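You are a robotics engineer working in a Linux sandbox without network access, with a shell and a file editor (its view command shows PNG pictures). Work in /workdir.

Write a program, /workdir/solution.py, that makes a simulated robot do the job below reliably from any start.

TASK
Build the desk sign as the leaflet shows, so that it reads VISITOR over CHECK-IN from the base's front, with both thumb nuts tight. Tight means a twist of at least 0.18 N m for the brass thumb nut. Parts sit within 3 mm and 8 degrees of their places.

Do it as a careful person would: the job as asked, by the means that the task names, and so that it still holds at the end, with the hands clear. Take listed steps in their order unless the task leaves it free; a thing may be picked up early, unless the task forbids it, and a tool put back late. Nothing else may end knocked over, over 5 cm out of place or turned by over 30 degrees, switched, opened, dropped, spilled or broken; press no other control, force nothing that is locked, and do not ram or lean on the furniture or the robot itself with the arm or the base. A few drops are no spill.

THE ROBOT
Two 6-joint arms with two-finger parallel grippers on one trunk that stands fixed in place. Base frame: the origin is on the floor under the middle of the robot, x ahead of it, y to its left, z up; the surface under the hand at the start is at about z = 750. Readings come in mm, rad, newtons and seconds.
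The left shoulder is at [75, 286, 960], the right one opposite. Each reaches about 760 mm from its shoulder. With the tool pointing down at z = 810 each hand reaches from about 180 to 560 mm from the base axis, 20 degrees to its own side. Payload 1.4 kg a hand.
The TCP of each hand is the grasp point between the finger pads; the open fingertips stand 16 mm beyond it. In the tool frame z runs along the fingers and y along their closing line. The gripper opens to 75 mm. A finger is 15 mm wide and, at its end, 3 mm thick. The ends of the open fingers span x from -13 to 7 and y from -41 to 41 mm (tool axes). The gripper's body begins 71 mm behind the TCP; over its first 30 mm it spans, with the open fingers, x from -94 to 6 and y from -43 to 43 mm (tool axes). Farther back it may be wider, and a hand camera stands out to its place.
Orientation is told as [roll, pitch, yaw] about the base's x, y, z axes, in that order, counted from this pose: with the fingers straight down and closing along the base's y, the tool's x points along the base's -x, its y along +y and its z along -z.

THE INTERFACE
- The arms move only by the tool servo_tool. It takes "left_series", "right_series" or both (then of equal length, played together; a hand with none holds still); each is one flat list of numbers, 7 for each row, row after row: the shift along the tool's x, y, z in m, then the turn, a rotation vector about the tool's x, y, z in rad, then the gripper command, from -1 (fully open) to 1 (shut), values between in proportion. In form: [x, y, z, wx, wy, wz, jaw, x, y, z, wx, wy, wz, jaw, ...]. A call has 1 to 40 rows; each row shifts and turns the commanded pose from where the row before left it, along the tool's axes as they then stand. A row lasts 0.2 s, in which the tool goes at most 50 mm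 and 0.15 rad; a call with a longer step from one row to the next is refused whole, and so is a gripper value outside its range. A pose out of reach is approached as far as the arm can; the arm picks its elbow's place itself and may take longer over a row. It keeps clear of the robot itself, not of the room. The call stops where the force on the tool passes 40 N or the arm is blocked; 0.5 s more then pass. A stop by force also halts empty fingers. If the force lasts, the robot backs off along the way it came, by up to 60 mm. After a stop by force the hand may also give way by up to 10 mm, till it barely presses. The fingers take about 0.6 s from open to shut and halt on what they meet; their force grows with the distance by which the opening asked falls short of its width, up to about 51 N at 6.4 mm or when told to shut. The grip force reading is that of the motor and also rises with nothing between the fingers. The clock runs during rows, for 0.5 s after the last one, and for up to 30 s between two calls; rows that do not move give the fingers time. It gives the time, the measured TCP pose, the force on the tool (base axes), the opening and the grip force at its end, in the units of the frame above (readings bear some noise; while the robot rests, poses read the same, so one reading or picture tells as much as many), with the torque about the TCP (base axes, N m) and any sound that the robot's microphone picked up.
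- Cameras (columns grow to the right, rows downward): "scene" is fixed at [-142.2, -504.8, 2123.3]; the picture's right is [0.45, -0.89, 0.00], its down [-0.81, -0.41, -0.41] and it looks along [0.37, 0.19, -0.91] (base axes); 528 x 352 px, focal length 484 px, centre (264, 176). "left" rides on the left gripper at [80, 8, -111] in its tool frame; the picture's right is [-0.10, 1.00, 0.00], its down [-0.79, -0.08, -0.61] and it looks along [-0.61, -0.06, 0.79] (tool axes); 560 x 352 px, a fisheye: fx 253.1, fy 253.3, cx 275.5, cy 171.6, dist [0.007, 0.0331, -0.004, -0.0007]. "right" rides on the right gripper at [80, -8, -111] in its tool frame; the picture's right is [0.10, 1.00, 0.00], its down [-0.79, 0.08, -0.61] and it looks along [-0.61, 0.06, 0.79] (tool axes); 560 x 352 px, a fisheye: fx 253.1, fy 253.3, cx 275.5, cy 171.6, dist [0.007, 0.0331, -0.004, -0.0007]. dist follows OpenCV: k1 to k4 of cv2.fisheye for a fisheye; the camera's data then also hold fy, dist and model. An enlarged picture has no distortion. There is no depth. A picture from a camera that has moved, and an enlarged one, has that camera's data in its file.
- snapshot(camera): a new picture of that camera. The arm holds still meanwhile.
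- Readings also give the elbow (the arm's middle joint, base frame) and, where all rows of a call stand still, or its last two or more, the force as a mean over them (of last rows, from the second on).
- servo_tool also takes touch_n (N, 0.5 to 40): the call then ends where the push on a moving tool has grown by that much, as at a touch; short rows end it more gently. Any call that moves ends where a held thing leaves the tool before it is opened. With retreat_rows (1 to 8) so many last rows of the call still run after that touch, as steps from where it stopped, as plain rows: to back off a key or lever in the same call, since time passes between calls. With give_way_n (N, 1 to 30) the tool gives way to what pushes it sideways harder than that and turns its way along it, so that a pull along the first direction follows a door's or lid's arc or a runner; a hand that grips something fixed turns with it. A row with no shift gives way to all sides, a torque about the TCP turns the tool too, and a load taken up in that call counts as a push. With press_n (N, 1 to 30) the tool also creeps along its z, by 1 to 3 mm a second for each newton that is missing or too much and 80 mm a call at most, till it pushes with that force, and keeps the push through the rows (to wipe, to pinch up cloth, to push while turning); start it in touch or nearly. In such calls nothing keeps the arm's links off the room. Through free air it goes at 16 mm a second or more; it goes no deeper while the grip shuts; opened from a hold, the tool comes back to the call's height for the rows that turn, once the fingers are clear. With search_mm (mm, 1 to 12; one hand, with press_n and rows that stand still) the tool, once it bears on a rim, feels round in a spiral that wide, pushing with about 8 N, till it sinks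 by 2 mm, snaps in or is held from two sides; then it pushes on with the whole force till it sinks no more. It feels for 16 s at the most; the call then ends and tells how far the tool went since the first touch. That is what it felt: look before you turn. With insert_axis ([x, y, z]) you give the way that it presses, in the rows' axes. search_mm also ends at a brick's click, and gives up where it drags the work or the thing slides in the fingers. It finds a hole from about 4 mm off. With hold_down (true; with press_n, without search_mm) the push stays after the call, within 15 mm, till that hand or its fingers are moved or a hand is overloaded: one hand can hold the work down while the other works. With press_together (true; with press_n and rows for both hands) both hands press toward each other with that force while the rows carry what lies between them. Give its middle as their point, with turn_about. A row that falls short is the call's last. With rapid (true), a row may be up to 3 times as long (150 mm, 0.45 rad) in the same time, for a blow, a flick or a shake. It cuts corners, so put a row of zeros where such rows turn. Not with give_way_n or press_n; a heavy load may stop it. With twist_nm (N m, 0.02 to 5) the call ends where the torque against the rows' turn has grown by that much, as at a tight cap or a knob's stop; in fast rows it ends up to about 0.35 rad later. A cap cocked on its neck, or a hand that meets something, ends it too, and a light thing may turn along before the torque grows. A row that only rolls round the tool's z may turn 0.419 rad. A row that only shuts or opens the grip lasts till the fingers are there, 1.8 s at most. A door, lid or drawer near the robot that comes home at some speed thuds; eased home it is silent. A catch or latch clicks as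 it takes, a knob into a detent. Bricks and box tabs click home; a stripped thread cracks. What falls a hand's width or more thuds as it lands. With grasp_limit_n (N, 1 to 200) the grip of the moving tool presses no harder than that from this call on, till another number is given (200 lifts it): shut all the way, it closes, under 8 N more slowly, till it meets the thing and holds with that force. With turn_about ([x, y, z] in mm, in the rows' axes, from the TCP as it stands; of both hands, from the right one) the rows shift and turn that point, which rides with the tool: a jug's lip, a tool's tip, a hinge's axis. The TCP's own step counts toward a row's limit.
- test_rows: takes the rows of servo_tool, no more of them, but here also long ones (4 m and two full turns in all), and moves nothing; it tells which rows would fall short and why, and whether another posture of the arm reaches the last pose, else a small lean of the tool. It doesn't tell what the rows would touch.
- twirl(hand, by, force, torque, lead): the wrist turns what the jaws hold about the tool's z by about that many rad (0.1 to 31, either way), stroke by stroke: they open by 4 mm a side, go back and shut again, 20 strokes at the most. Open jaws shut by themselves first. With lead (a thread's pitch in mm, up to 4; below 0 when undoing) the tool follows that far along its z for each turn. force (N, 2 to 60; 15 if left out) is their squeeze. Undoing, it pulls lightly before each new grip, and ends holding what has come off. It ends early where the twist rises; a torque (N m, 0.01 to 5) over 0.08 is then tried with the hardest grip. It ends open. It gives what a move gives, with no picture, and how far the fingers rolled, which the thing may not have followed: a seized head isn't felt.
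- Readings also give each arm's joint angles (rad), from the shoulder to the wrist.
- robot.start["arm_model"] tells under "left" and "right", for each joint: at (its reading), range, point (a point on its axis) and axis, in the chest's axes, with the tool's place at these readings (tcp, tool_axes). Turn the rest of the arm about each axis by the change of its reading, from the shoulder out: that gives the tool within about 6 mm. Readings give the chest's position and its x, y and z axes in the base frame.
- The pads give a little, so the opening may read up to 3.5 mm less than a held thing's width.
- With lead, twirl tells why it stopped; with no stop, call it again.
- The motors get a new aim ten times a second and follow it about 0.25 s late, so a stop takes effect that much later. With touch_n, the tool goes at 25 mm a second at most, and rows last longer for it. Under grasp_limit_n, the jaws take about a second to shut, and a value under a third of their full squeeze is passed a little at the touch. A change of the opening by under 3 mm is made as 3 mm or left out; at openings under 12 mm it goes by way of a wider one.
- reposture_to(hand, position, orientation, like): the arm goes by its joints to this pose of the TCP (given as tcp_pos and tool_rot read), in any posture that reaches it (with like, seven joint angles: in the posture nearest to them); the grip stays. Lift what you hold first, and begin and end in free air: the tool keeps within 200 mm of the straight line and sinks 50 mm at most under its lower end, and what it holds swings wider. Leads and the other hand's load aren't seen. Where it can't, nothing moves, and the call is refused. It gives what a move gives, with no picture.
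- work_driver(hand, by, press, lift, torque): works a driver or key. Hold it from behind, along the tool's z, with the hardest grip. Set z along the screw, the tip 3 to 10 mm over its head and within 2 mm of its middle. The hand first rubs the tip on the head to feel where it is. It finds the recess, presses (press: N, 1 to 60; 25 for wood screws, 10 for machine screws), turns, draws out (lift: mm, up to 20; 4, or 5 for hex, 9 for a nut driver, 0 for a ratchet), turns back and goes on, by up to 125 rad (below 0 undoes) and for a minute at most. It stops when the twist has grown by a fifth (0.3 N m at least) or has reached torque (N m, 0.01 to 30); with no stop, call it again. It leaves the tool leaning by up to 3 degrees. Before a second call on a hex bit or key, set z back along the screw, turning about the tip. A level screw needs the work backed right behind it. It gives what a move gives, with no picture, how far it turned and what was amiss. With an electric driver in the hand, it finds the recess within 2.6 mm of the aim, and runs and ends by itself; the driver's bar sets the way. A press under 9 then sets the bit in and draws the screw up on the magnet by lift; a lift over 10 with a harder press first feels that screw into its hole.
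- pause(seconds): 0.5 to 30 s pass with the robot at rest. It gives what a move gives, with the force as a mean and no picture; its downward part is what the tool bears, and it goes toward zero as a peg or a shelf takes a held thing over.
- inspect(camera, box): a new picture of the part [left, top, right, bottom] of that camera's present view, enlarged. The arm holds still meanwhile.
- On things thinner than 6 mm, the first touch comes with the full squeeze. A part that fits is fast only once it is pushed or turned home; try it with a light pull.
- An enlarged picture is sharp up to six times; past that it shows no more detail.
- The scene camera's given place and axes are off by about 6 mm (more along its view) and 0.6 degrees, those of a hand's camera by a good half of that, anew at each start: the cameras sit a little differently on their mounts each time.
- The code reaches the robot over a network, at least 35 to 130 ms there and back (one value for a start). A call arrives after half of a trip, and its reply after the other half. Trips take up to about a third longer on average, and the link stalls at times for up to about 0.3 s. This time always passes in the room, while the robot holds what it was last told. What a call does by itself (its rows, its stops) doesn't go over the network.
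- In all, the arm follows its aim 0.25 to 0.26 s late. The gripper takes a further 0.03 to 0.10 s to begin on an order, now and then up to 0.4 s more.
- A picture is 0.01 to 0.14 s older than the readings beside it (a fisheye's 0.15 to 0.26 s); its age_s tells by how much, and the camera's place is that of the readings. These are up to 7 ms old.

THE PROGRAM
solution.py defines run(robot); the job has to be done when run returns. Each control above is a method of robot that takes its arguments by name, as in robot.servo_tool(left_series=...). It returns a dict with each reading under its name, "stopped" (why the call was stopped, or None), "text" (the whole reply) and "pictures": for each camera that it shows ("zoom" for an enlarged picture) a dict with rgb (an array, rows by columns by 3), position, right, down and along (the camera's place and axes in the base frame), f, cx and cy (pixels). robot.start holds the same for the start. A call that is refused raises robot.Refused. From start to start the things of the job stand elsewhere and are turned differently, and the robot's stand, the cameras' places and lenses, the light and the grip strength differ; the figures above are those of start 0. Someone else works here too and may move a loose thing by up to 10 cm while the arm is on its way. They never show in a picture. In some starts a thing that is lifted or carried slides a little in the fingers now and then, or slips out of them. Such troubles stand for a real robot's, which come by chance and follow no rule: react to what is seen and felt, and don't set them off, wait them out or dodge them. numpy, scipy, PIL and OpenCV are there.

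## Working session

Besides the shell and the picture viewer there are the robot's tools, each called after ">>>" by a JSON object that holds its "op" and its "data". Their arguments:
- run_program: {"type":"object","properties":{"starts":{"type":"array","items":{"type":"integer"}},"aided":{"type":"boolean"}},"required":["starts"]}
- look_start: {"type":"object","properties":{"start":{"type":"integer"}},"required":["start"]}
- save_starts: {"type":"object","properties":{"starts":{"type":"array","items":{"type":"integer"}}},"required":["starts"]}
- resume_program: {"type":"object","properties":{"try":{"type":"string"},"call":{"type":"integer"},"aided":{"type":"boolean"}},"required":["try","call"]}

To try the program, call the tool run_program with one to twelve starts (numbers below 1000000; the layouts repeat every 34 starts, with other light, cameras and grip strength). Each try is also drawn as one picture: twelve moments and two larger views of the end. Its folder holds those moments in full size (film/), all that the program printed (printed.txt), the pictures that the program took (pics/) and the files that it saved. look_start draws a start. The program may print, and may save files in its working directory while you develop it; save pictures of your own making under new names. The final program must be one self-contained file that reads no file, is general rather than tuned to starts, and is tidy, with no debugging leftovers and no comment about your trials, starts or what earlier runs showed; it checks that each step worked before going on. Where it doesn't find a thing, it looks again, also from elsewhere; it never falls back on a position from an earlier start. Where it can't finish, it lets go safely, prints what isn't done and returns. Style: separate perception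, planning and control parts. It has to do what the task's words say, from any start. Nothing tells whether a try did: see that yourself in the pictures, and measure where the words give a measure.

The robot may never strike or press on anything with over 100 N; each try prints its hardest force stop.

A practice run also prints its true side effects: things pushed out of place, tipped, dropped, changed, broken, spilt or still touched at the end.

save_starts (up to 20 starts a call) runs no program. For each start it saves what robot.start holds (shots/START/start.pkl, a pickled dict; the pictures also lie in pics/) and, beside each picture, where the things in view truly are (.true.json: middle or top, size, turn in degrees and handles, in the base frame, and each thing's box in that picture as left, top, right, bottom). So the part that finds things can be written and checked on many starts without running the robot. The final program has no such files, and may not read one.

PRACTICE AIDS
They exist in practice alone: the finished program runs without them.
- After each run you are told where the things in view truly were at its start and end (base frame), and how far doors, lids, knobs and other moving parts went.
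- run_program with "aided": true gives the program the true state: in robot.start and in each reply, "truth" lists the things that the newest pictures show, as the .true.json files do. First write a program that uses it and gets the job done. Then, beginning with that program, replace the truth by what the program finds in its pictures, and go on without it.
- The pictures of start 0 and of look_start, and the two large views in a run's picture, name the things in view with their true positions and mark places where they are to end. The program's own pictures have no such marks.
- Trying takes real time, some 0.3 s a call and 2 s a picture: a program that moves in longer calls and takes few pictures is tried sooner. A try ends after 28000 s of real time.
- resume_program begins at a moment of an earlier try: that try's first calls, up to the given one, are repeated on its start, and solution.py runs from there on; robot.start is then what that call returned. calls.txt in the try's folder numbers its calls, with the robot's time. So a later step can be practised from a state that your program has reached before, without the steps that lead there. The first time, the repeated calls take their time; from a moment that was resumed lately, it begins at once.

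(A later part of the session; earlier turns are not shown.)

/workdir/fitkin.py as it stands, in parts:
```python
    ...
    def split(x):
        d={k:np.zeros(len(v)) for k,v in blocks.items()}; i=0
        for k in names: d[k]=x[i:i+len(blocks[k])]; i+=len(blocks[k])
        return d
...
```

>>> {"op": "run_program", "data": {"starts": [306,308,310,311,312,313,314,315,317,318,323,337]}}

```text
start 306: the program ran to its end; ended at 2214 s after 1023 calls; force stops 0; side effects: none; picture: runs/050_start306/film.png
truly, at the start (base frame, mm): slotted rail middle [465.0, -249.0, 771.0], turned -92.0 degrees; top rail middle [403.0, -247.0, 769.0], turned -92.0 degrees; letter c tile middle [186.0, -86.0, 774.0], turned 82.0 degrees; letter h tile middle [357.0, -541.0, 779.0], turned -90.0 degrees; letter e tile middle [517.0, 153.0, 774.0], turned -179.0 degrees; letter c tile middle [271.0, -726.0, 774.0], turned -159.0 degrees; letter k tile middle [562.0, -603.0, 774.0], turned -175.0 degrees; dash tile middle [344.0, 164.0, 774.0], turned 169.0 degrees; letter i tile middle [350.0, 50.0, 779.0], turned -90.0 degrees; letter n tile middle [153.0, -597.0, 774.0], turned 66.0 degrees; letter v tile middle [287.0, 190.0, 774.0], turned -121.0 degrees; letter i tile middle [432.0, -593.0, 779.0], turned -90.0 degrees; letter s tile middle [425.0, 102.0, 779.0], turned -90.0 degrees; letter i tile middle [313.0, -691.0, 774.0], turned 169.0 degrees; letter t tile middle [218.0, 56.0, 774.0], turned -65.0 degrees; letter o tile middle [506.0, -478.0, 774.0], turned -56.0 degrees
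truly, at the end (base frame, mm): slotted rail middle [311.0, -249.0, 821.0], turned -90.0 degrees; top rail middle [310.0, -249.0, 875.0], turned 90.0 degrees; letter c tile middle [310.0, -130.0, 789.0], turned -91.0 degrees; letter h tile middle [310.0, -164.0, 789.0], turned -91.0 degrees; letter e tile middle [310.0, -198.0, 789.0], turned -91.0 degrees; letter c tile middle [310.0, -232.0, 789.0], turned -90.0 degrees; letter k tile middle [310.0, -267.0, 789.0], turned -90.0 degrees; dash tile middle [310.0, -300.0, 789.0], turned -90.0 degrees; letter i tile middle [310.0, -334.0, 789.0], turned -89.0 degrees; letter n tile middle [309.0, -369.0, 789.0], turned -90.0 degrees; letter v tile middle [310.0, -147.0, 845.0], turned -90.0 degrees; letter i tile middle [310.0, -181.0, 845.0], turned -91.0 degrees; letter s tile middle [310.0, -215.0, 845.0], turned -90.0 degrees; letter i tile middle [310.0, -249.0, 845.0], turned -90.0 degrees; letter t tile middle [310.0, -283.0, 845.0], turned -90.0 degrees; letter o tile middle [310.0, -317.0, 845.0], turned -90.0 degrees
The sign reads VISITOR over CHECK-IN, and both thumb nuts are tight.

start 308: the program ran to its end; ended at 2800 s after 1244 calls; force stops 0; side effects: none; picture: runs/050_start308/film.png
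truly, at the start (base frame, mm): slotted rail middle [515.0, -266.0, 771.0], turned -89.0 degrees; top rail middle [453.0, -267.0, 769.0], turned -89.0 degrees; letter c tile middle [420.0, 186.0, 774.0], turned -167.0 degrees; letter h tile middle [396.0, -547.0, 779.0], turned -96.0 degrees; letter e tile middle [610.0, 36.0, 774.0], turned 16.0 degrees; letter c tile middle [253.0, -541.0, 774.0], turned 59.0 degrees; letter k tile middle [589.0, -628.0, 774.0], turned -43.0 degrees; dash tile middle [198.0, 128.0, 774.0], turned 129.0 degrees; letter i tile middle [400.0, 50.0, 779.0], turned -90.0 degrees; letter n tile middle [264.0, -318.0, 774.0], turned -53.0 degrees; letter v tile middle [283.0, -113.0, 774.0], turned -158.0 degrees; letter i tile middle [465.0, -606.0, 779.0], turned -96.0 degrees; letter s tile middle [475.0, 102.0, 779.0], turned -90.0 degrees; letter i tile middle [346.0, -636.0, 774.0], turned 172.0 degrees; letter t tile middle [235.0, -79.0, 774.0], turned 67.0 degrees; letter o tile middle [539.0, -583.0, 774.0], turned 106.0 degrees
truly, at the end (base frame, mm): slotted rail middle [360.0, -249.0, 821.0], turned -90.0 degrees; top rail middle [360.0, -248.0, 875.0], turned -90.0 degrees; letter c tile middle [359.0, -233.0, 789.0], turned -90.0 degrees; letter h tile middle [360.0, -164.0, 789.0], turned -90.0 degrees; letter e tile middle [360.0, -198.0, 789.0], turned -90.0 degrees; letter c tile middle [360.0, -130.0, 789.0], turned -90.0 degrees; letter k tile middle [360.0, -266.0, 789.0], turned -90.0 degrees; dash tile middle [360.0, -300.0, 789.0], turned -90.0 degrees; letter i tile middle [360.0, -334.0, 789.0], turned -90.0 degrees; letter n tile middle [360.0, -368.0, 789.0], turned -89.0 degrees; letter v tile middle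 [360.0, -146.0, 845.0], turned -90.0 degrees; letter i tile middle [360.0, -180.0, 845.0], turned -90.0 degrees; letter s tile middle [360.0, -214.0, 845.0], turned -90.0 degrees; letter i tile middle [360.0, -248.0, 845.0], turned -90.0 degrees; letter t tile middle [359.0, -283.0, 845.0], turned -91.0 degrees; letter o tile middle [359.0, -317.0, 845.0], turned -91.0 degrees
The sign reads VISITOR over CHECK-IN, and both thumb nuts are tight.

start 310: the program ran to its end; ended at 2271 s after 1002 calls; force stops 0; side effects: none; picture: runs/050_start310/film.png
truly, at the start (base frame, mm): slotted rail middle [528.0, -176.0, 771.0], turned 95.0 degrees; top rail middle [454.0, -200.0, 769.0], turned -90.0 degrees; letter c tile middle [196.0, 117.0, 774.0], turned 150.0 degrees; letter h tile middle [399.0, -500.0, 779.0], turned -90.0 degrees; letter e tile middle [578.0, 148.0, 774.0], turned 143.0 degrees; letter c tile middle [416.0, -623.0, 774.0], turned 4.0 degrees; letter k tile middle [599.0, -567.0, 774.0], turned 90.0 degrees; dash tile middle [419.0, 229.0, 774.0], turned -14.0 degrees; letter i tile middle [400.0, 100.0, 779.0], turned -90.0 degrees; letter n tile middle [201.0, -407.0, 774.0], turned 159.0 degrees; letter v tile middle [194.0, -79.0, 774.0], turned 132.0 degrees; letter i tile middle [474.0, -552.0, 779.0], turned -90.0 degrees; letter s tile middle [475.0, 152.0, 779.0], turned -90.0 degrees; letter i tile middle [213.0, -340.0, 774.0], turned 167.0 degrees; letter t tile middle [265.0, -159.0, 774.0], turned -108.0 degrees; letter o tile middle [557.0, -433.0, 774.0], turned 80.0 degrees
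truly, at the end (base frame, mm): slotted rail middle [359.0, -199.0, 821.0], turned -90.0 degrees; top rail middle [360.0, -198.0, 875.0], turned -90.0 degrees; letter c tile middle [359.0, -80.0, 789.0], turned -90.0 degrees; letter h tile middle [359.0, -114.0, 789.0], turned -90.0 degrees; letter e tile middle [359.0, -148.0, 789.0], turned -90.0 degrees; letter c tile middle [359.0, -182.0, 789.0], turned -91.0 degrees; letter k tile middle [359.0, -216.0, 789.0], turned -90.0 degrees; dash tile middle [359.0, -250.0, 789.0], turned -89.0 degrees; letter i tile middle [358.0, -130.0, 845.0], turned -90.0 degrees; letter n tile middle [360.0, -318.0, 789.0], turned -90.0 degrees; letter v tile middle [358.0, -97.0, 845.0], turned -90.0 degrees; letter i tile middle [359.0, -199.0, 845.0], turned -90.0 degrees; letter s tile middle [359.0, -165.0, 845.0], turned -89.0 degrees; letter i tile middle [359.0, -284.0, 789.0], turned -89.0 degrees; letter t tile middle [359.0, -232.0, 845.0], turned -90.0 degrees; letter o tile middle [359.0, -267.0, 845.0], turned -90.0 degrees
The sign reads VISITOR over CHECK-IN, and both thumb nuts are tight.

start 311: the program ran to its end; ended at 2126 s after 967 calls; force stops 0; side effects: none; picture: runs/050_start311/film.png
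truly, at the start (base frame, mm): slotted rail middle [516.0, -150.0, 771.0], turned -90.0 degrees; top rail middle [454.0, -150.0, 769.0], turned -90.0 degrees; letter c tile middle [244.0, 169.0, 774.0], turned -66.0 degrees; letter h tile middle [400.0, -449.0, 779.0], turned -93.0 degrees; letter e tile middle [584.0, 92.0, 774.0], turned 25.0 degrees; letter c tile middle [243.0, -409.0, 774.0], turned -49.0 degrees; letter k tile middle [516.0, -410.0, 774.0], turned -56.0 degrees; dash tile middle [217.0, 88.0, 774.0], turned 69.0 degrees; letter i tile middle [400.0, 150.0, 779.0], turned -90.0 degrees; letter n tile middle [267.0, -95.0, 774.0], turned -80.0 degrees; letter v tile middle [356.0, 311.0, 774.0], turned -171.0 degrees; letter i tile middle [472.0, -504.0, 779.0], turned -93.0 degrees; letter s tile middle [475.0, 202.0, 779.0], turned -90.0 degrees; letter i tile middle [239.0, -220.0, 774.0], turned -13.0 degrees; letter t tile middle [256.0, 23.0, 774.0], turned -75.0 degrees; letter o tile middle [532.0, -356.0, 774.0], turned 85.0 degrees
truly, at the end (base frame, mm): slotted rail middle [361.0, -149.0, 821.0], turned -90.0 degrees; top rail middle [359.0, -149.0, 875.0], turned -90.0 degrees; letter c tile middle [359.0, -132.0, 789.0], turned -90.0 degrees; letter h tile middle [360.0, -64.0, 789.0], turned -90.0 degrees; letter e tile middle [360.0, -98.0, 789.0], turned -90.0 degrees; letter c tile middle [360.0, -30.0, 789.0], turned -91.0 degrees; letter k tile middle [359.0, -167.0, 789.0], turned -89.0 degrees; dash tile middle [359.0, -200.0, 789.0], turned -90.0 degrees; letter i tile middle [360.0, -81.0, 845.0], turned -91.0 degrees; letter n tile middle [359.0, -268.0, 789.0], turned -90.0 degrees; letter v tile middle [360.0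, -47.0, 845.0], turned -90.0 degrees; letter i tile middle [359.0, -235.0, 789.0], turned -91.0 degrees; letter t tile middle [360.0, -183.0, 845.0], turned -90.0 degrees; letter o tile middle [360.0, -217.0, 845.0], turned -91.0 degrees; letter r tile middle [360.0, -251.0, 845.0], turned -90.0 degrees; brass thumb nut middle [360.0, 2.0, 888.0], turned 14.0 degrees
The sign reads VISITOR over CHECK-IN, and both thumb nuts are tight.

start 312: the program ran to its end; ended at 2247 s after 994 calls; force stops 0; side effects: none; picture: runs/050_start312/film.png
truly, at the start (base frame, mm): slotted rail middle [466.0, -200.0, 771.0], turned -90.0 degrees; top rail middle [404.0, -200.0, 769.0], turned -90.0 degrees; letter c tile middle [213.0, 135.0, 774.0], turned -4.0 degrees; letter h tile middle [349.0, -500.0, 779.0], turned -90.0 degrees; letter e tile middle [496.0, 26.0, 774.0], turned -67.0 degrees; letter c tile middle [319.0, -612.0, 774.0], turned 14.0 degrees; letter k tile middle [517.0, -536.0, 774.0], turned 166.0 degrees; dash tile middle [211.0, 51.0, 774.0], turned 29.0 degrees; letter i tile middle [350.0, 100.0, 779.0], turned -90.0 degrees; letter n tile middle [368.0, -611.0, 774.0], turned 39.0 degrees; letter v tile middle [243.0, 255.0, 774.0], turned 94.0 degrees; letter i tile middle [424.0, -552.0, 779.0], turned -90.0 degrees; letter s tile middle [425.0, 152.0, 779.0], turned -90.0 degrees; letter i tile middle [349.0, -552.0, 779.0], turned -90.0 degrees; letter t tile middle [222.0, -250.0, 774.0], turned 147.0 degrees; letter o tile middle [493.0, -414.0, 774.0], turned -163.0 degrees
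truly, at the end (base frame, mm): slotted rail middle [309.0, -199.0, 821.0], turned -90.0 degrees; top rail middle [309.0, -198.0, 875.0], turned -90.0 degrees; letter c tile middle [309.0, -80.0, 789.0], turned -91.0 degrees; letter h tile middle [310.0, -114.0, 789.0], turned -90.0 degrees; letter e tile middle [309.0, -148.0, 789.0], turned -90.0 degrees; letter c tile middle [309.0, -182.0, 789.0], turned -90.0 degrees; letter k tile middle [309.0, -216.0, 789.0], turned -90.0 degrees; dash tile middle [309.0, -250.0, 789.0], turned -89.0 degrees; letter i tile middle [309.0, -284.0, 789.0], turned -91.0 degrees; letter n tile middle [309.0, -318.0, 789.0], turned -89.0 degrees; letter v tile middle [309.0, -97.0, 845.0], turned -90.0 degrees; letter i tile middle [309.0, -198.0, 845.0], turned -91.0 degrees; letter s tile middle [309.0, -164.0, 845.0], turned -91.0 degrees; letter i tile middle [309.0, -130.0, 845.0], turned -90.0 degrees; letter t tile middle [309.0, -232.0, 845.0], turned -91.0 degrees; letter o tile middle [308.0, -267.0, 845.0], turned -90.0 degrees
The sign reads VISITOR over CHECK-IN, and both thumb nuts are tight.

start 313: the program ran to its end; ended at 2250 s after 1035 calls; force stops 0; side effects: none; picture: runs/050_start313/film.png
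truly, at the start (base frame, mm): slotted rail middle [567.0, -248.0, 771.0], turned -86.0 degrees; top rail middle [505.0, -252.0, 769.0], turned -86.0 degrees; letter c tile middle [292.0, 73.0, 774.0], turned -154.0 degrees; letter h tile middle [440.0, -537.0, 779.0], turned -90.0 degrees; letter e tile middle [597.0, 15.0, 774.0], turned 81.0 degrees; letter c tile middle [327.0, -307.0, 774.0], turned -155.0 degrees; letter k tile middle [627.0, -487.0, 774.0], turned -5.0 degrees; dash tile middle [295.0, -26.0, 774.0], turned 81.0 degrees; letter i tile middle [455.0, 58.0, 779.0], turned -93.0 degrees; letter n tile middle [406.0, -669.0, 774.0], turned -37.0 degrees; letter v tile middle [380.0, 62.0, 779.0], turned -93.0 degrees; letter i tile middle [515.0, -588.0, 779.0], turned -90.0 degrees; letter s tile middle [532.0, 107.0, 779.0], turned -93.0 degrees; letter i tile middle [310.0, -670.0, 774.0], turned -70.0 degrees; letter t tile middle [285.0, -239.0, 774.0], turned 165.0 degrees; letter o tile middle [572.0, -551.0, 774.0], turned -122.0 degrees
truly, at the end (base frame, mm): slotted rail middle [409.0, -249.0, 821.0], turned -90.0 degrees; top rail middle [410.0, -249.0, 875.0], turned -90.0 degrees; letter c tile middle [409.0, -232.0, 789.0], turned -91.0 degrees; letter h tile middle [409.0, -164.0, 789.0], turned -90.0 degrees; letter e tile middle [409.0, -198.0, 789.0], turned -90.0 degrees; letter c tile middle [409.0, -130.0, 789.0], turned -91.0 degrees; letter k tile middle [409.0, -266.0, 789.0], turned -90.0 degrees; dash tile middle [409.0, -300.0, 789.0], turned -90.0 degrees; letter i tile middle [409.0, -334.0, 789.0], turned -91.0 degrees; letter n tile middle [409.0, -369.0, 789.0], turned -90.0 degrees; letter v tile middle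 [408.0, -147.0, 845.0], turned -90.0 degrees; letter i tile middle [408.0, -181.0, 845.0], turned -91.0 degrees; letter s tile middle [408.0, -215.0, 845.0], turned -90.0 degrees; letter i tile middle [409.0, -249.0, 845.0], turned -91.0 degrees; letter t tile middle [409.0, -283.0, 845.0], turned -90.0 degrees; letter o tile middle [408.0, -317.0, 845.0], turned -90.0 degrees
The sign reads VISITOR over CHECK-IN, and both thumb nuts are tight.

start 314: the program ran to its end; ended at 2125 s after 961 calls; force stops 0; side effects: none; picture: runs/050_start314/film.png
truly, at the start (base frame, mm): slotted rail middle [516.0, -245.0, 771.0], turned -87.0 degrees; top rail middle [454.0, -247.0, 769.0], turned -87.0 degrees; letter c tile middle [351.0, 216.0, 774.0], turned 77.0 degrees; letter h tile middle [399.0, -550.0, 779.0], turned -90.0 degrees; letter e tile middle [596.0, 130.0, 774.0], turned 80.0 degrees; letter c tile middle [225.0, -521.0, 774.0], turned -137.0 degrees; letter k tile middle [438.0, -450.0, 774.0], turned -150.0 degrees; dash tile middle [235.0, -144.0, 774.0], turned 143.0 degrees; letter i tile middle [400.0, 50.0, 779.0], turned -90.0 degrees; letter n tile middle [229.0, -637.0, 774.0], turned -39.0 degrees; letter v tile middle [231.0, -241.0, 774.0], turned -61.0 degrees; letter i tile middle [474.0, -602.0, 779.0], turned -90.0 degrees; letter s tile middle [475.0, 102.0, 779.0], turned -90.0 degrees; letter i tile middle [251.0, -439.0, 774.0], turned -144.0 degrees; letter t tile middle [263.0, -191.0, 774.0], turned 140.0 degrees; letter o tile middle [619.0, -654.0, 774.0], turned -124.0 degrees
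truly, at the end (base frame, mm): slotted rail middle [360.0, -249.0, 821.0], turned -90.0 degrees; top rail middle [360.0, -249.0, 875.0], turned -90.0 degrees; letter c tile middle [359.0, -232.0, 789.0], turned -90.0 degrees; letter h tile middle [359.0, -164.0, 789.0], turned -90.0 degrees; letter e tile middle [359.0, -198.0, 789.0], turned -90.0 degrees; letter c tile middle [359.0, -130.0, 789.0], turned -90.0 degrees; letter k tile middle [359.0, -266.0, 789.0], turned -89.0 degrees; dash tile middle [359.0, -300.0, 789.0], turned -90.0 degrees; letter i tile middle [360.0, -181.0, 845.0], turned -90.0 degrees; letter n tile middle [359.0, -368.0, 789.0], turned -90.0 degrees; letter v tile middle [360.0, -147.0, 845.0], turned -90.0 degrees; letter i tile middle [360.0, -249.0, 845.0], turned -90.0 degrees; letter s tile middle [360.0, -215.0, 845.0], turned -91.0 degrees; letter i tile middle [359.0, -334.0, 789.0], turned -90.0 degrees; letter t tile middle [360.0, -283.0, 845.0], turned -91.0 degrees; letter o tile middle [359.0, -316.0, 845.0], turned -90.0 degrees
The sign reads VISITOR over CHECK-IN, and both thumb nuts are tight.

start 315: the program ran to its end; ended at 2314 s after 1040 calls; force stops 0; side effects: none; picture: runs/050_start315/film.png
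truly, at the start (base frame, mm): slotted rail middle [466.0, -200.0, 771.0], turned -90.0 degrees; top rail middle [404.0, -200.0, 769.0], turned -90.0 degrees; letter c tile middle [282.0, 274.0, 774.0], turned 21.0 degrees; letter h tile middle [335.0, -487.0, 779.0], turned -94.0 degrees; letter e tile middle [539.0, 38.0, 774.0], turned 34.0 degrees; letter c tile middle [187.0, -597.0, 774.0], turned 127.0 degrees; letter k tile middle [660.0, -476.0, 774.0], turned 49.0 degrees; dash tile middle [275.0, 152.0, 779.0], turned -90.0 degrees; letter i tile middle [350.0, 100.0, 779.0], turned -90.0 degrees; letter n tile middle [172.0, -495.0, 774.0], turned -53.0 degrees; letter v tile middle [191.0, 132.0, 774.0], turned 75.0 degrees; letter i tile middle [406.0, -545.0, 779.0], turned -94.0 degrees; letter s tile middle [425.0, 152.0, 779.0], turned -90.0 degrees; letter i tile middle [200.0, -326.0, 765.0], turned 18.0 degrees; letter t tile middle [350.0, 48.0, 779.0], turned -90.0 degrees; letter o tile middle [480.0, -598.0, 774.0], turned 88.0 degrees
truly, at the end (base frame, mm): slotted rail middle [311.0, -199.0, 821.0], turned -90.0 degrees; top rail middle [310.0, -200.0, 875.0], turned -90.0 degrees; letter c tile middle [310.0, -182.0, 789.0], turned -90.0 degrees; letter h tile middle [310.0, -114.0, 789.0], turned -90.0 degrees; letter e tile middle [310.0, -149.0, 789.0], turned -90.0 degrees; letter c tile middle [310.0, -80.0, 789.0], turned -91.0 degrees; letter k tile middle [310.0, -216.0, 789.0], turned -90.0 degrees; dash tile middle [310.0, -250.0, 789.0], turned -89.0 degrees; letter i tile middle [310.0, -284.0, 789.0], turned -90.0 degrees; letter n tile middle [310.0, -318.0, 789.0], turned -90.0 degrees; letter v tile middle [311.0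, -97.0, 845.0], turned -90.0 degrees; letter i tile middle [310.0, -131.0, 845.0], turned -90.0 degrees; letter s tile middle [311.0, -165.0, 845.0], turned -90.0 degrees; letter i tile middle [310.0, -199.0, 845.0], turned -91.0 degrees; letter t tile middle [311.0, -233.0, 845.0], turned -90.0 degrees; letter o tile middle [310.0, -267.0, 845.0], turned -90.0 degrees
The sign reads VISITOR over CHECK-IN, and both thumb nuts are tight.

start 317: the program ran to its end; ended at 2297 s after 1026 calls; force stops 0; side effects: none; picture: runs/050_start317/film.png
truly, at the start (base frame, mm): slotted rail middle [517.0, -84.0, 771.0], turned -85.0 degrees; top rail middle [455.0, -89.0, 769.0], turned -85.0 degrees; letter c tile middle [266.0, 387.0, 774.0], turned 8.0 degrees; letter h tile middle [399.0, -400.0, 779.0], turned -90.0 degrees; letter e tile middle [578.0, 139.0, 774.0], turned -61.0 degrees; letter c tile middle [350.0, -542.0, 774.0], turned 90.0 degrees; letter k tile middle [541.0, -440.0, 774.0], turned 91.0 degrees; dash tile middle [217.0, 244.0, 774.0], turned -150.0 degrees; letter i tile middle [400.0, 200.0, 779.0], turned -90.0 degrees; letter n tile middle [276.0, -288.0, 774.0], turned -130.0 degrees; letter v tile middle [234.0, 83.0, 774.0], turned 10.0 degrees; letter i tile middle [474.0, -452.0, 779.0], turned -90.0 degrees; letter s tile middle [475.0, 252.0, 779.0], turned -90.0 degrees; letter i tile middle [399.0, -452.0, 779.0], turned -90.0 degrees; letter t tile middle [400.0, 148.0, 779.0], turned -90.0 degrees; letter o tile middle [658.0, -378.0, 774.0], turned 122.0 degrees
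truly, at the end (base frame, mm): slotted rail middle [359.0, -99.0, 821.0], turned -90.0 degrees; top rail middle [359.0, -99.0, 875.0], turned -90.0 degrees; letter c tile middle [359.0, -82.0, 789.0], turned -90.0 degrees; letter h tile middle [359.0, -14.0, 789.0], turned -90.0 degrees; letter c tile middle [360.0, 20.0, 789.0], turned -90.0 degrees; letter k tile middle [359.0, -117.0, 789.0], turned -89.0 degrees; dash tile middle [359.0, -150.0, 789.0], turned -89.0 degrees; letter i tile middle [359.0, -184.0, 789.0], turned -91.0 degrees; letter n tile middle [359.0, -218.0, 789.0], turned -89.0 degrees; letter v tile middle [359.0, 3.0, 845.0], turned -89.0 degrees; letter i tile middle [359.0, -31.0, 845.0], turned -91.0 degrees; letter t tile middle [359.0, -133.0, 845.0], turned -90.0 degrees; letter o tile middle [359.0, -167.0, 845.0], turned -90.0 degrees; letter r tile middle [358.0, -201.0, 845.0], turned -90.0 degrees; brass thumb nut middle [360.0, 52.0, 888.0], turned -119.0 degrees; brass thumb nut middle [360.0, -252.0, 888.0], turned 105.0 degrees
The sign reads VISITOR over CHECK-IN, and both thumb nuts are tight.

start 318: the program ran to its end; ended at 2349 s after 1068 calls; force stops 0; side effects: none; picture: runs/050_start318/film.png
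truly, at the start (base frame, mm): slotted rail middle [466.0, -184.0, 771.0], turned -89.0 degrees; top rail middle [404.0, -185.0, 769.0], turned -89.0 degrees; letter c tile middle [300.0, 1.0, 774.0], turned -154.0 degrees; letter h tile middle [350.0, -500.0, 779.0], turned -90.0 degrees; letter e tile middle [555.0, 165.0, 774.0], turned -61.0 degrees; letter c tile middle [304.0, -390.0, 765.0], turned 166.0 degrees; letter k tile middle [512.0, -452.0, 774.0], turned -115.0 degrees; dash tile middle [196.0, -182.0, 774.0], turned -77.0 degrees; letter i tile middle [331.0, 123.0, 779.0], turned -87.0 degrees; letter n tile middle [154.0, -471.0, 774.0], turned -104.0 degrees; letter v tile middle [198.0, -27.0, 774.0], turned -78.0 degrees; letter i tile middle [425.0, -552.0, 779.0], turned -90.0 degrees; letter s tile middle [403.0, 178.0, 779.0], turned -87.0 degrees; letter i tile middle [237.0, -668.0, 774.0], turned 89.0 degrees; letter t tile middle [245.0, -173.0, 774.0], turned -74.0 degrees; letter o tile middle [525.0, -556.0, 774.0], turned 87.0 degrees
truly, at the end (base frame, mm): slotted rail middle [309.0, -199.0, 821.0], turned -90.0 degrees; top rail middle [310.0, -198.0, 875.0], turned -90.0 degrees; letter c tile middle [309.0, -182.0, 789.0], turned -90.0 degrees; letter h tile middle [310.0, -114.0, 789.0], turned -90.0 degrees; letter e tile middle [310.0, -148.0, 789.0], turned -90.0 degrees; letter c tile middle [310.0, -80.0, 789.0], turned -91.0 degrees; letter k tile middle [309.0, -216.0, 789.0], turned -89.0 degrees; dash tile middle [309.0, -250.0, 789.0], turned -90.0 degrees; letter i tile middle [309.0, -284.0, 789.0], turned -91.0 degrees; letter n tile middle [309.0, -318.0, 789.0], turned -90.0 degrees; letter v tile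 middle [309.0, -96.0, 845.0], turned -90.0 degrees; letter i tile middle [309.0, -130.0, 845.0], turned -90.0 degrees; letter s tile middle [309.0, -164.0, 845.0], turned -90.0 degrees; letter i tile middle [309.0, -199.0, 845.0], turned -90.0 degrees; letter t tile middle [309.0, -232.0, 845.0], turned -90.0 degrees; letter o tile middle [309.0, -266.0, 845.0], turned -90.0 degrees
The sign reads VISITOR over CHECK-IN, and both thumb nuts are tight.

start 323: the program ran to its end; ended at 2484 s after 1102 calls; force stops 0; side effects: none; picture: runs/050_start323/film.png
truly, at the start (base frame, mm): slotted rail middle [516.0, -155.0, 771.0], turned -90.0 degrees; top rail middle [454.0, -155.0, 769.0], turned -90.0 degrees; letter c tile middle [342.0, 279.0, 774.0], turned 128.0 degrees; letter h tile middle [396.0, -459.0, 779.0], turned -92.0 degrees; letter e tile middle [616.0, 206.0, 774.0], turned -140.0 degrees; letter c tile middle [359.0, -629.0, 774.0], turned 0.0 degrees; letter k tile middle [528.0, -365.0, 774.0], turned -92.0 degrees; dash tile middle [327.0, 327.0, 774.0], turned 125.0 degrees; letter i tile middle [399.0, 150.0, 779.0], turned -90.0 degrees; letter n tile middle [254.0, -611.0, 774.0], turned 69.0 degrees; letter v tile middle [210.0, -71.0, 774.0], turned 105.0 degrees; letter i tile middle [470.0, -513.0, 779.0], turned -92.0 degrees; letter s tile middle [474.0, 202.0, 779.0], turned -90.0 degrees; letter i tile middle [216.0, -548.0, 774.0], turned -149.0 degrees; letter t tile middle [399.0, 98.0, 779.0], turned -90.0 degrees; letter o tile middle [564.0, -498.0, 774.0], turned 7.0 degrees
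truly, at the end (base frame, mm): slotted rail middle [360.0, -148.0, 821.0], turned -90.0 degrees; top rail middle [360.0, -148.0, 875.0], turned -90.0 degrees; letter c tile middle [360.0, -30.0, 789.0], turned -91.0 degrees; letter h tile middle [360.0, -64.0, 789.0], turned -90.0 degrees; letter e tile middle [359.0, -98.0, 789.0], turned -90.0 degrees; letter c tile middle [359.0, -131.0, 789.0], turned -90.0 degrees; letter k tile middle [359.0, -166.0, 789.0], turned -90.0 degrees; dash tile middle [359.0, -200.0, 789.0], turned -89.0 degrees; letter i tile middle [359.0, -234.0, 789.0], turned -91.0 degrees; letter n tile middle [359.0, -268.0, 789.0], turned -89.0 degrees; letter v tile middle [360.0, -46.0, 845.0], turned -90.0 degrees; letter i tile middle [360.0, -80.0, 845.0], turned -90.0 degrees; letter t tile middle [360.0, -182.0, 845.0], turned -91.0 degrees; letter o tile middle [359.0, -216.0, 845.0], turned -90.0 degrees; letter r tile middle [359.0, -250.0, 845.0], turned -90.0 degrees; brass thumb nut middle [360.0, 3.0, 888.0], turned -135.0 degrees
The sign reads VISITOR over CHECK-IN, and both thumb nuts are tight.

start 337: the program ran to its end; ended at 2409 s after 1083 calls; force stops 0; side effects: none; picture: runs/050_start337/film.png
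truly, at the start (base frame, mm): slotted rail middle [478.0, -75.0, 771.0], turned 95.0 degrees; top rail middle [404.0, -100.0, 769.0], turned -90.0 degrees; letter c tile middle [357.0, 304.0, 774.0], turned -178.0 degrees; letter h tile middle [349.0, -400.0, 779.0], turned -90.0 degrees; letter e tile middle [580.0, 151.0, 774.0], turned 48.0 degrees; letter c tile middle [191.0, -243.0, 774.0], turned -177.0 degrees; letter k tile middle [486.0, -502.0, 774.0], turned 168.0 degrees; dash tile middle [185.0, 324.0, 756.0], turned -44.0 degrees; letter i tile middle [350.0, 200.0, 779.0], turned -90.0 degrees; letter n tile middle [303.0, -515.0, 774.0], turned 156.0 degrees; letter v tile middle [221.0, 137.0, 774.0], turned -114.0 degrees; letter i tile middle [424.0, -452.0, 779.0], turned -90.0 degrees; letter s tile middle [425.0, 252.0, 779.0], turned -90.0 degrees; letter i tile middle [187.0, -57.0, 774.0], turned 135.0 degrees; letter t tile middle [309.0, 319.0, 774.0], turned -16.0 degrees; letter o tile middle [464.0, -274.0, 774.0], turned 19.0 degrees
truly, at the end (base frame, mm): slotted rail middle [309.0, -99.0, 821.0], turned 90.0 degrees; top rail middle [309.0, -99.0, 875.0], turned -90.0 degrees; letter c tile middle [309.0, -82.0, 789.0], turned -91.0 degrees; letter h tile middle [310.0, -14.0, 789.0], turned -90.0 degrees; letter e tile middle [309.0, -48.0, 789.0], turned -91.0 degrees; letter c tile middle [309.0, 19.0, 789.0], turned -90.0 degrees; letter k tile middle [309.0, -116.0, 789.0], turned -90.0 degrees; dash tile middle [309.0, -150.0, 789.0], turned -89.0 degrees; letter i tile middle [309.0, -184.0, 789.0], turned -89.0 degrees; letter n tile middle [309.0, -218.0, 789.0], turned -89.0 degrees; letter v tile middle [309.0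, 3.0, 845.0], turned -90.0 degrees; letter i tile middle [309.0, -99.0, 845.0], turned -91.0 degrees; letter s tile middle [308.0, -65.0, 845.0], turned -90.0 degrees; letter i tile middle [309.0, -31.0, 845.0], turned -91.0 degrees; letter t tile middle [308.0, -132.0, 845.0], turned -90.0 degrees; letter o tile middle [309.0, -167.0, 845.0], turned -90.0 degrees
The sign reads VISITOR over CHECK-IN, and both thumb nuts are tight.
```

```bash
cd /workdir && ls runs/050_start306 runs/050_start306/film && cmp solution.py runs/050_start306/solution.py && python - <<'E'
import cv2,glob,numpy as np,json
runs=sorted(glob.glob('runs/050_start*'))
cells=[]
for r in runs:
    f=sorted(glob.glob(r+'/film/*.png'))[-1]; a=cv2.imread(f)
    a=cv2.resize((255*(a/255.)**.8).astype('u1'),(520,325),interpolation=cv2.INTER_AREA)
    cv2.putText(a,r[-3:],(20,25),0,.8,(0,255,255),2); cells.append(a)
cv2.imwrite('v/end_scene.png',np.vstack([np.hstack(cells[i:i+3]) for i in range(0,12,3)]))
cells=[]
for r in runs:
    fs=sorted(glob.glob(r+'/pics/*.png'),key=lambda f:int(f.split('/')[-1].split('_')[0]))
    names=[f.split('/')[-1] for f in fs[-12:]]
    print(r[-3:],names)
E
```

```text
runs/050_start306:
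calls.txt
film
film.png
pics
printed.txt
solution.py

runs/050_start306/film:
00_0s.png
01_49s.png
02_135s.png
03_200s.png
04_330s.png
05_512s.png
06_789s.png
07_1032s.png
08_1275s.png
09_1491s.png
10_1837s.png
11_2214s.png
306 ['813_zoom.png', '816_zoom.png', '831_right.png', '949_zoom.png', '951_zoom.png', '953_zoom.png', '955_zoom.png', '957_zoom.png', '962_zoom.png', '965_zoom.png', '977_right.png', '1085_zoom.png']
308 ['913_zoom.png', '928_zoom.png', '939_right.png', '1160_zoom.png', '1162_zoom.png', '1164_zoom.png', '1166_zoom.png', '1168_zoom.png', '1175_zoom.png', '1178_zoom.png', '1189_right.png', '1311_zoom.png']
310 ['787_zoom.png', '790_zoom.png', '802_right.png', '917_zoom.png', '919_zoom.png', '921_zoom.png', '923_zoom.png', '925_zoom.png', '932_zoom.png', '935_zoom.png', '947_right.png', '1065_zoom.png']
311 ['755_zoom.png', '769_right.png', '873_zoom.png', '875_zoom.png', '877_zoom.png', '879_zoom.png', '882_zoom.png', '887_zoom.png', '890_zoom.png', '904_zoom.png', '917_left.png', '1030_zoom.png']
312 ['791_zoom.png', '794_zoom.png', '807_right.png', '926_zoom.png', '928_zoom.png', '930_zoom.png', '932_zoom.png', '936_zoom.png', '942_zoom.png', '945_zoom.png', '958_left.png', '1057_zoom.png']
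313 ['843_zoom.png', '846_zoom.png', '861_right.png', '963_zoom.png', '965_zoom.png', '967_zoom.png', '969_zoom.png', '972_zoom.png', '978_zoom.png', '981_zoom.png', '996_right.png', '1097_zoom.png']
314 ['768_zoom.png', '772_zoom.png', '786_right.png', '891_zoom.png', '894_zoom.png', '896_zoom.png', '898_zoom.png', '900_zoom.png', '906_zoom.png', '910_zoom.png', '923_right.png', '1024_zoom.png']
315 ['828_zoom.png', '831_zoom.png', '844_right.png', '968_zoom.png', '970_zoom.png', '972_zoom.png', '974_zoom.png', '977_zoom.png', '985_zoom.png', '988_zoom.png', '1000_left.png', '1103_zoom.png']
317 ['821_zoom.png', '824_zoom.png', '835_right.png', '957_zoom.png', '959_zoom.png', '961_zoom.png', '964_zoom.png', '966_zoom.png', '971_zoom.png', '974_zoom.png', '985_left.png', '1089_zoom.png']
318 ['845_zoom.png', '848_zoom.png', '862_right.png', '980_zoom.png', '982_zoom.png', '984_zoom.png', '986_zoom.png', '989_zoom.png', '994_zoom.png', '997_zoom.png', '1011_right.png', '1133_zoom.png']
323 ['892_zoom.png', '895_zoom.png', '905_right.png', '1019_zoom.png', '1021_zoom.png', '1023_zoom.png', '1027_zoom.png', '1029_zoom.png', '1038_zoom.png', '1041_zoom.png', '1054_left.png', '1166_zoom.png']
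337 ['884_zoom.png', '887_zoom.png', '899_right.png', '1011_zoom.png', '1013_zoom.png', '1015_zoom.png', '1017_zoom.png', '1019_zoom.png', '1025_zoom.png', '1028_zoom.png', '1041_right.png', '1145_zoom.png']
```

View /workdir/v/end_scene.png

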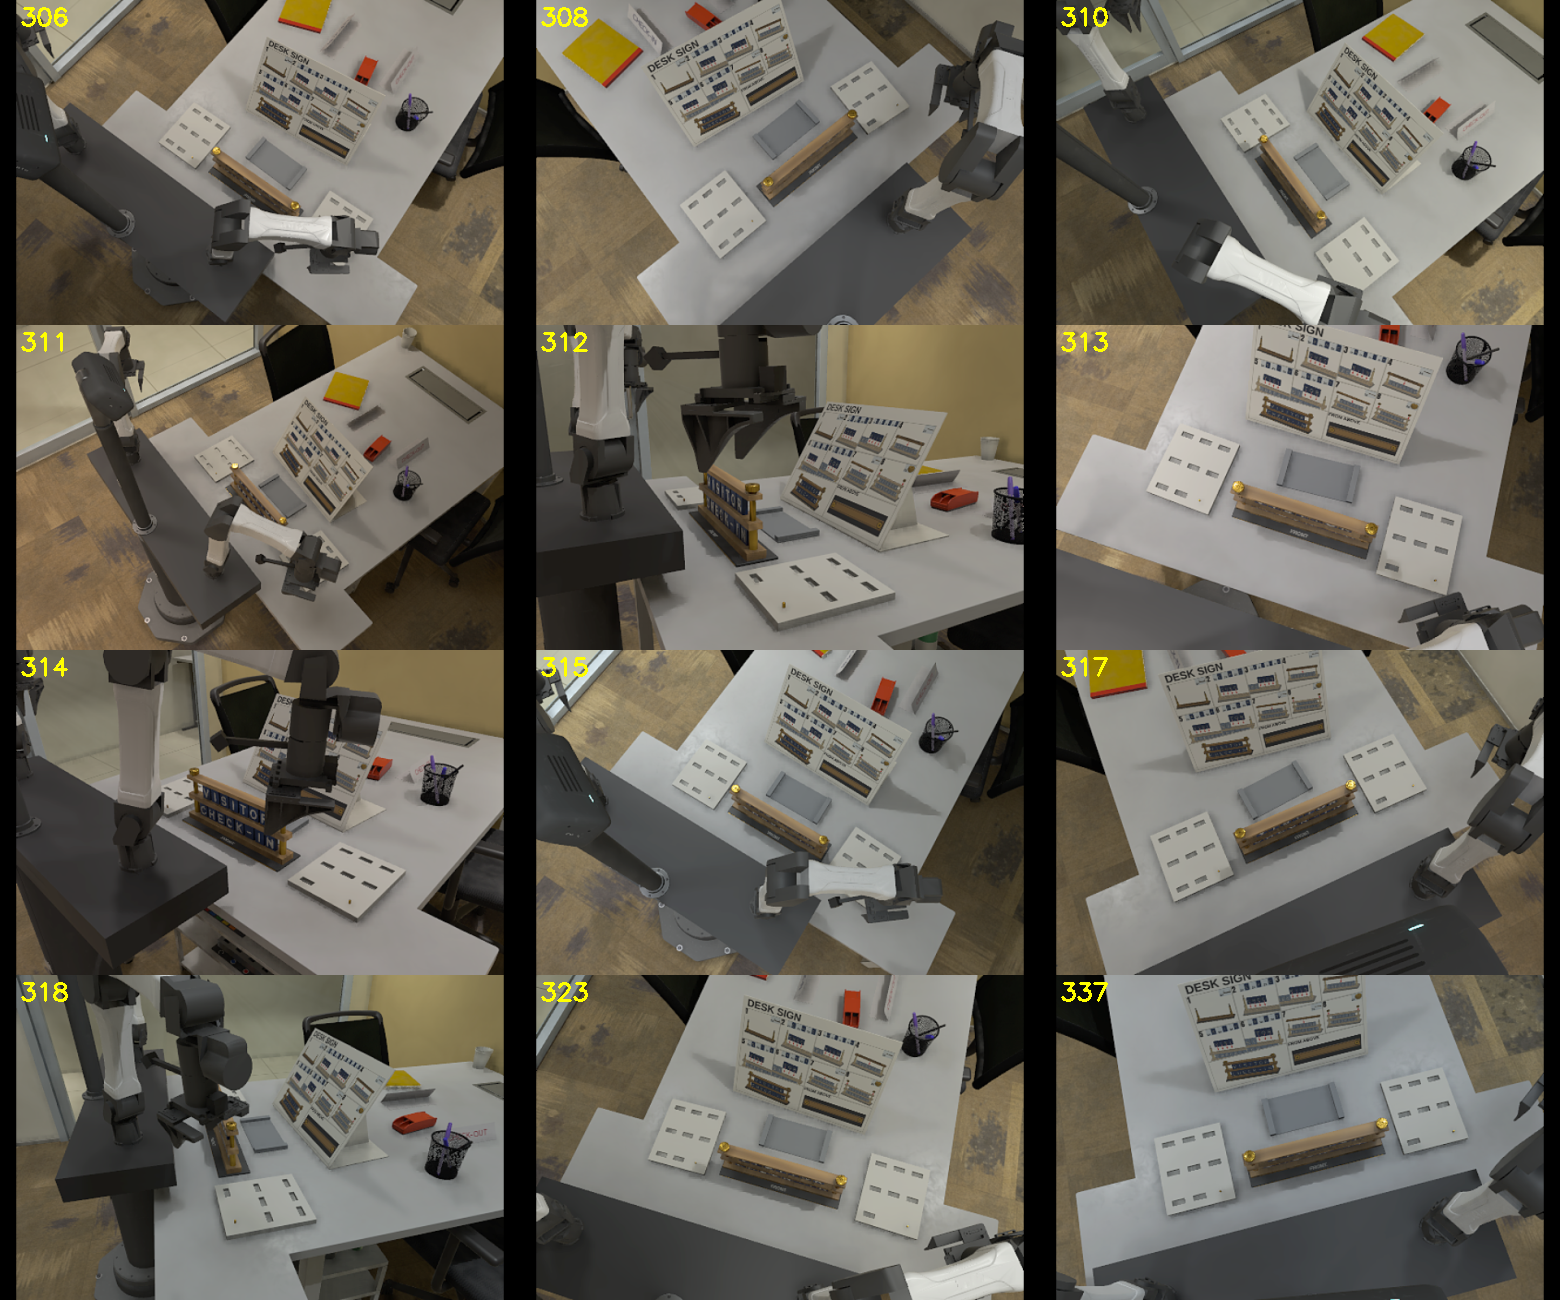

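```bash
cd /workdir && python - <<'E'
import cv2,glob,numpy as np
runs=sorted(glob.glob('runs/050_start*'))
cells=[]
for r in runs:
    fs=sorted(glob.glob(r+'/pics/*.png'),key=lambda f:int(f.split('/')[-1].split('_')[0]))
    n=[int(f.split('/')[-1].split('_')[0]) for f in fs]
    after=[k for k in range(1,len(fs)) if n[k]-n[k-1]>70]
    print(r[-3:],[n[k] for k in after])
    for k in after[-2:]:
        a=cv2.imread(fs[k]); a=cv2.resize((255*(a/255.)**.75).astype('u1'),(280,280),interpolation=cv2.INTER_AREA)
        cv2.putText(a,r[-3:],(5,20),0,.6,(0,255,255),2); cells.append(a)
cv2.imwrite('v/end_nuts.png',np.vstack([np.hstack(cells[i:i+6]) for i in range(0,24,6)]))
E
for r in runs/050_start*; do echo $r $(ls $r/pics | grep -c "left.png") $(ls $r/pics | grep -c "right.png") $(wc -l < $r/calls.txt) $(cat $r/printed.txt | wc -l); done; head -3 runs/050_start308/calls.txt
```

```text
306 [949, 1085]
308 [1160, 1311]
310 [917, 1065]
311 [873, 1030]
312 [926, 1057]
313 [963, 1097]
314 [891, 1024]
315 [968, 1103]
317 [957, 1089]
318 [980, 1133]
323 [1019, 1166]
337 [1011, 1145]
runs/050_start306 20 62 1023 1
runs/050_start308 14 53 1244 1
runs/050_start310 13 43 1002 1
runs/050_start311 16 41 967 1
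runs/050_start312 16 40 994 1
runs/050_start313 14 44 1035 1
runs/050_start314 14 45 961 1
runs/050_start315 13 44 1040 1
runs/050_start317 18 39 1026 1
runs/050_start318 14 44 1068 1
runs/050_start323 17 40 1102 1
runs/050_start337 18 42 1083 1
1 3.1 s servo_tool
2 7.1 s servo_tool
3 7.3 s snapshot
```

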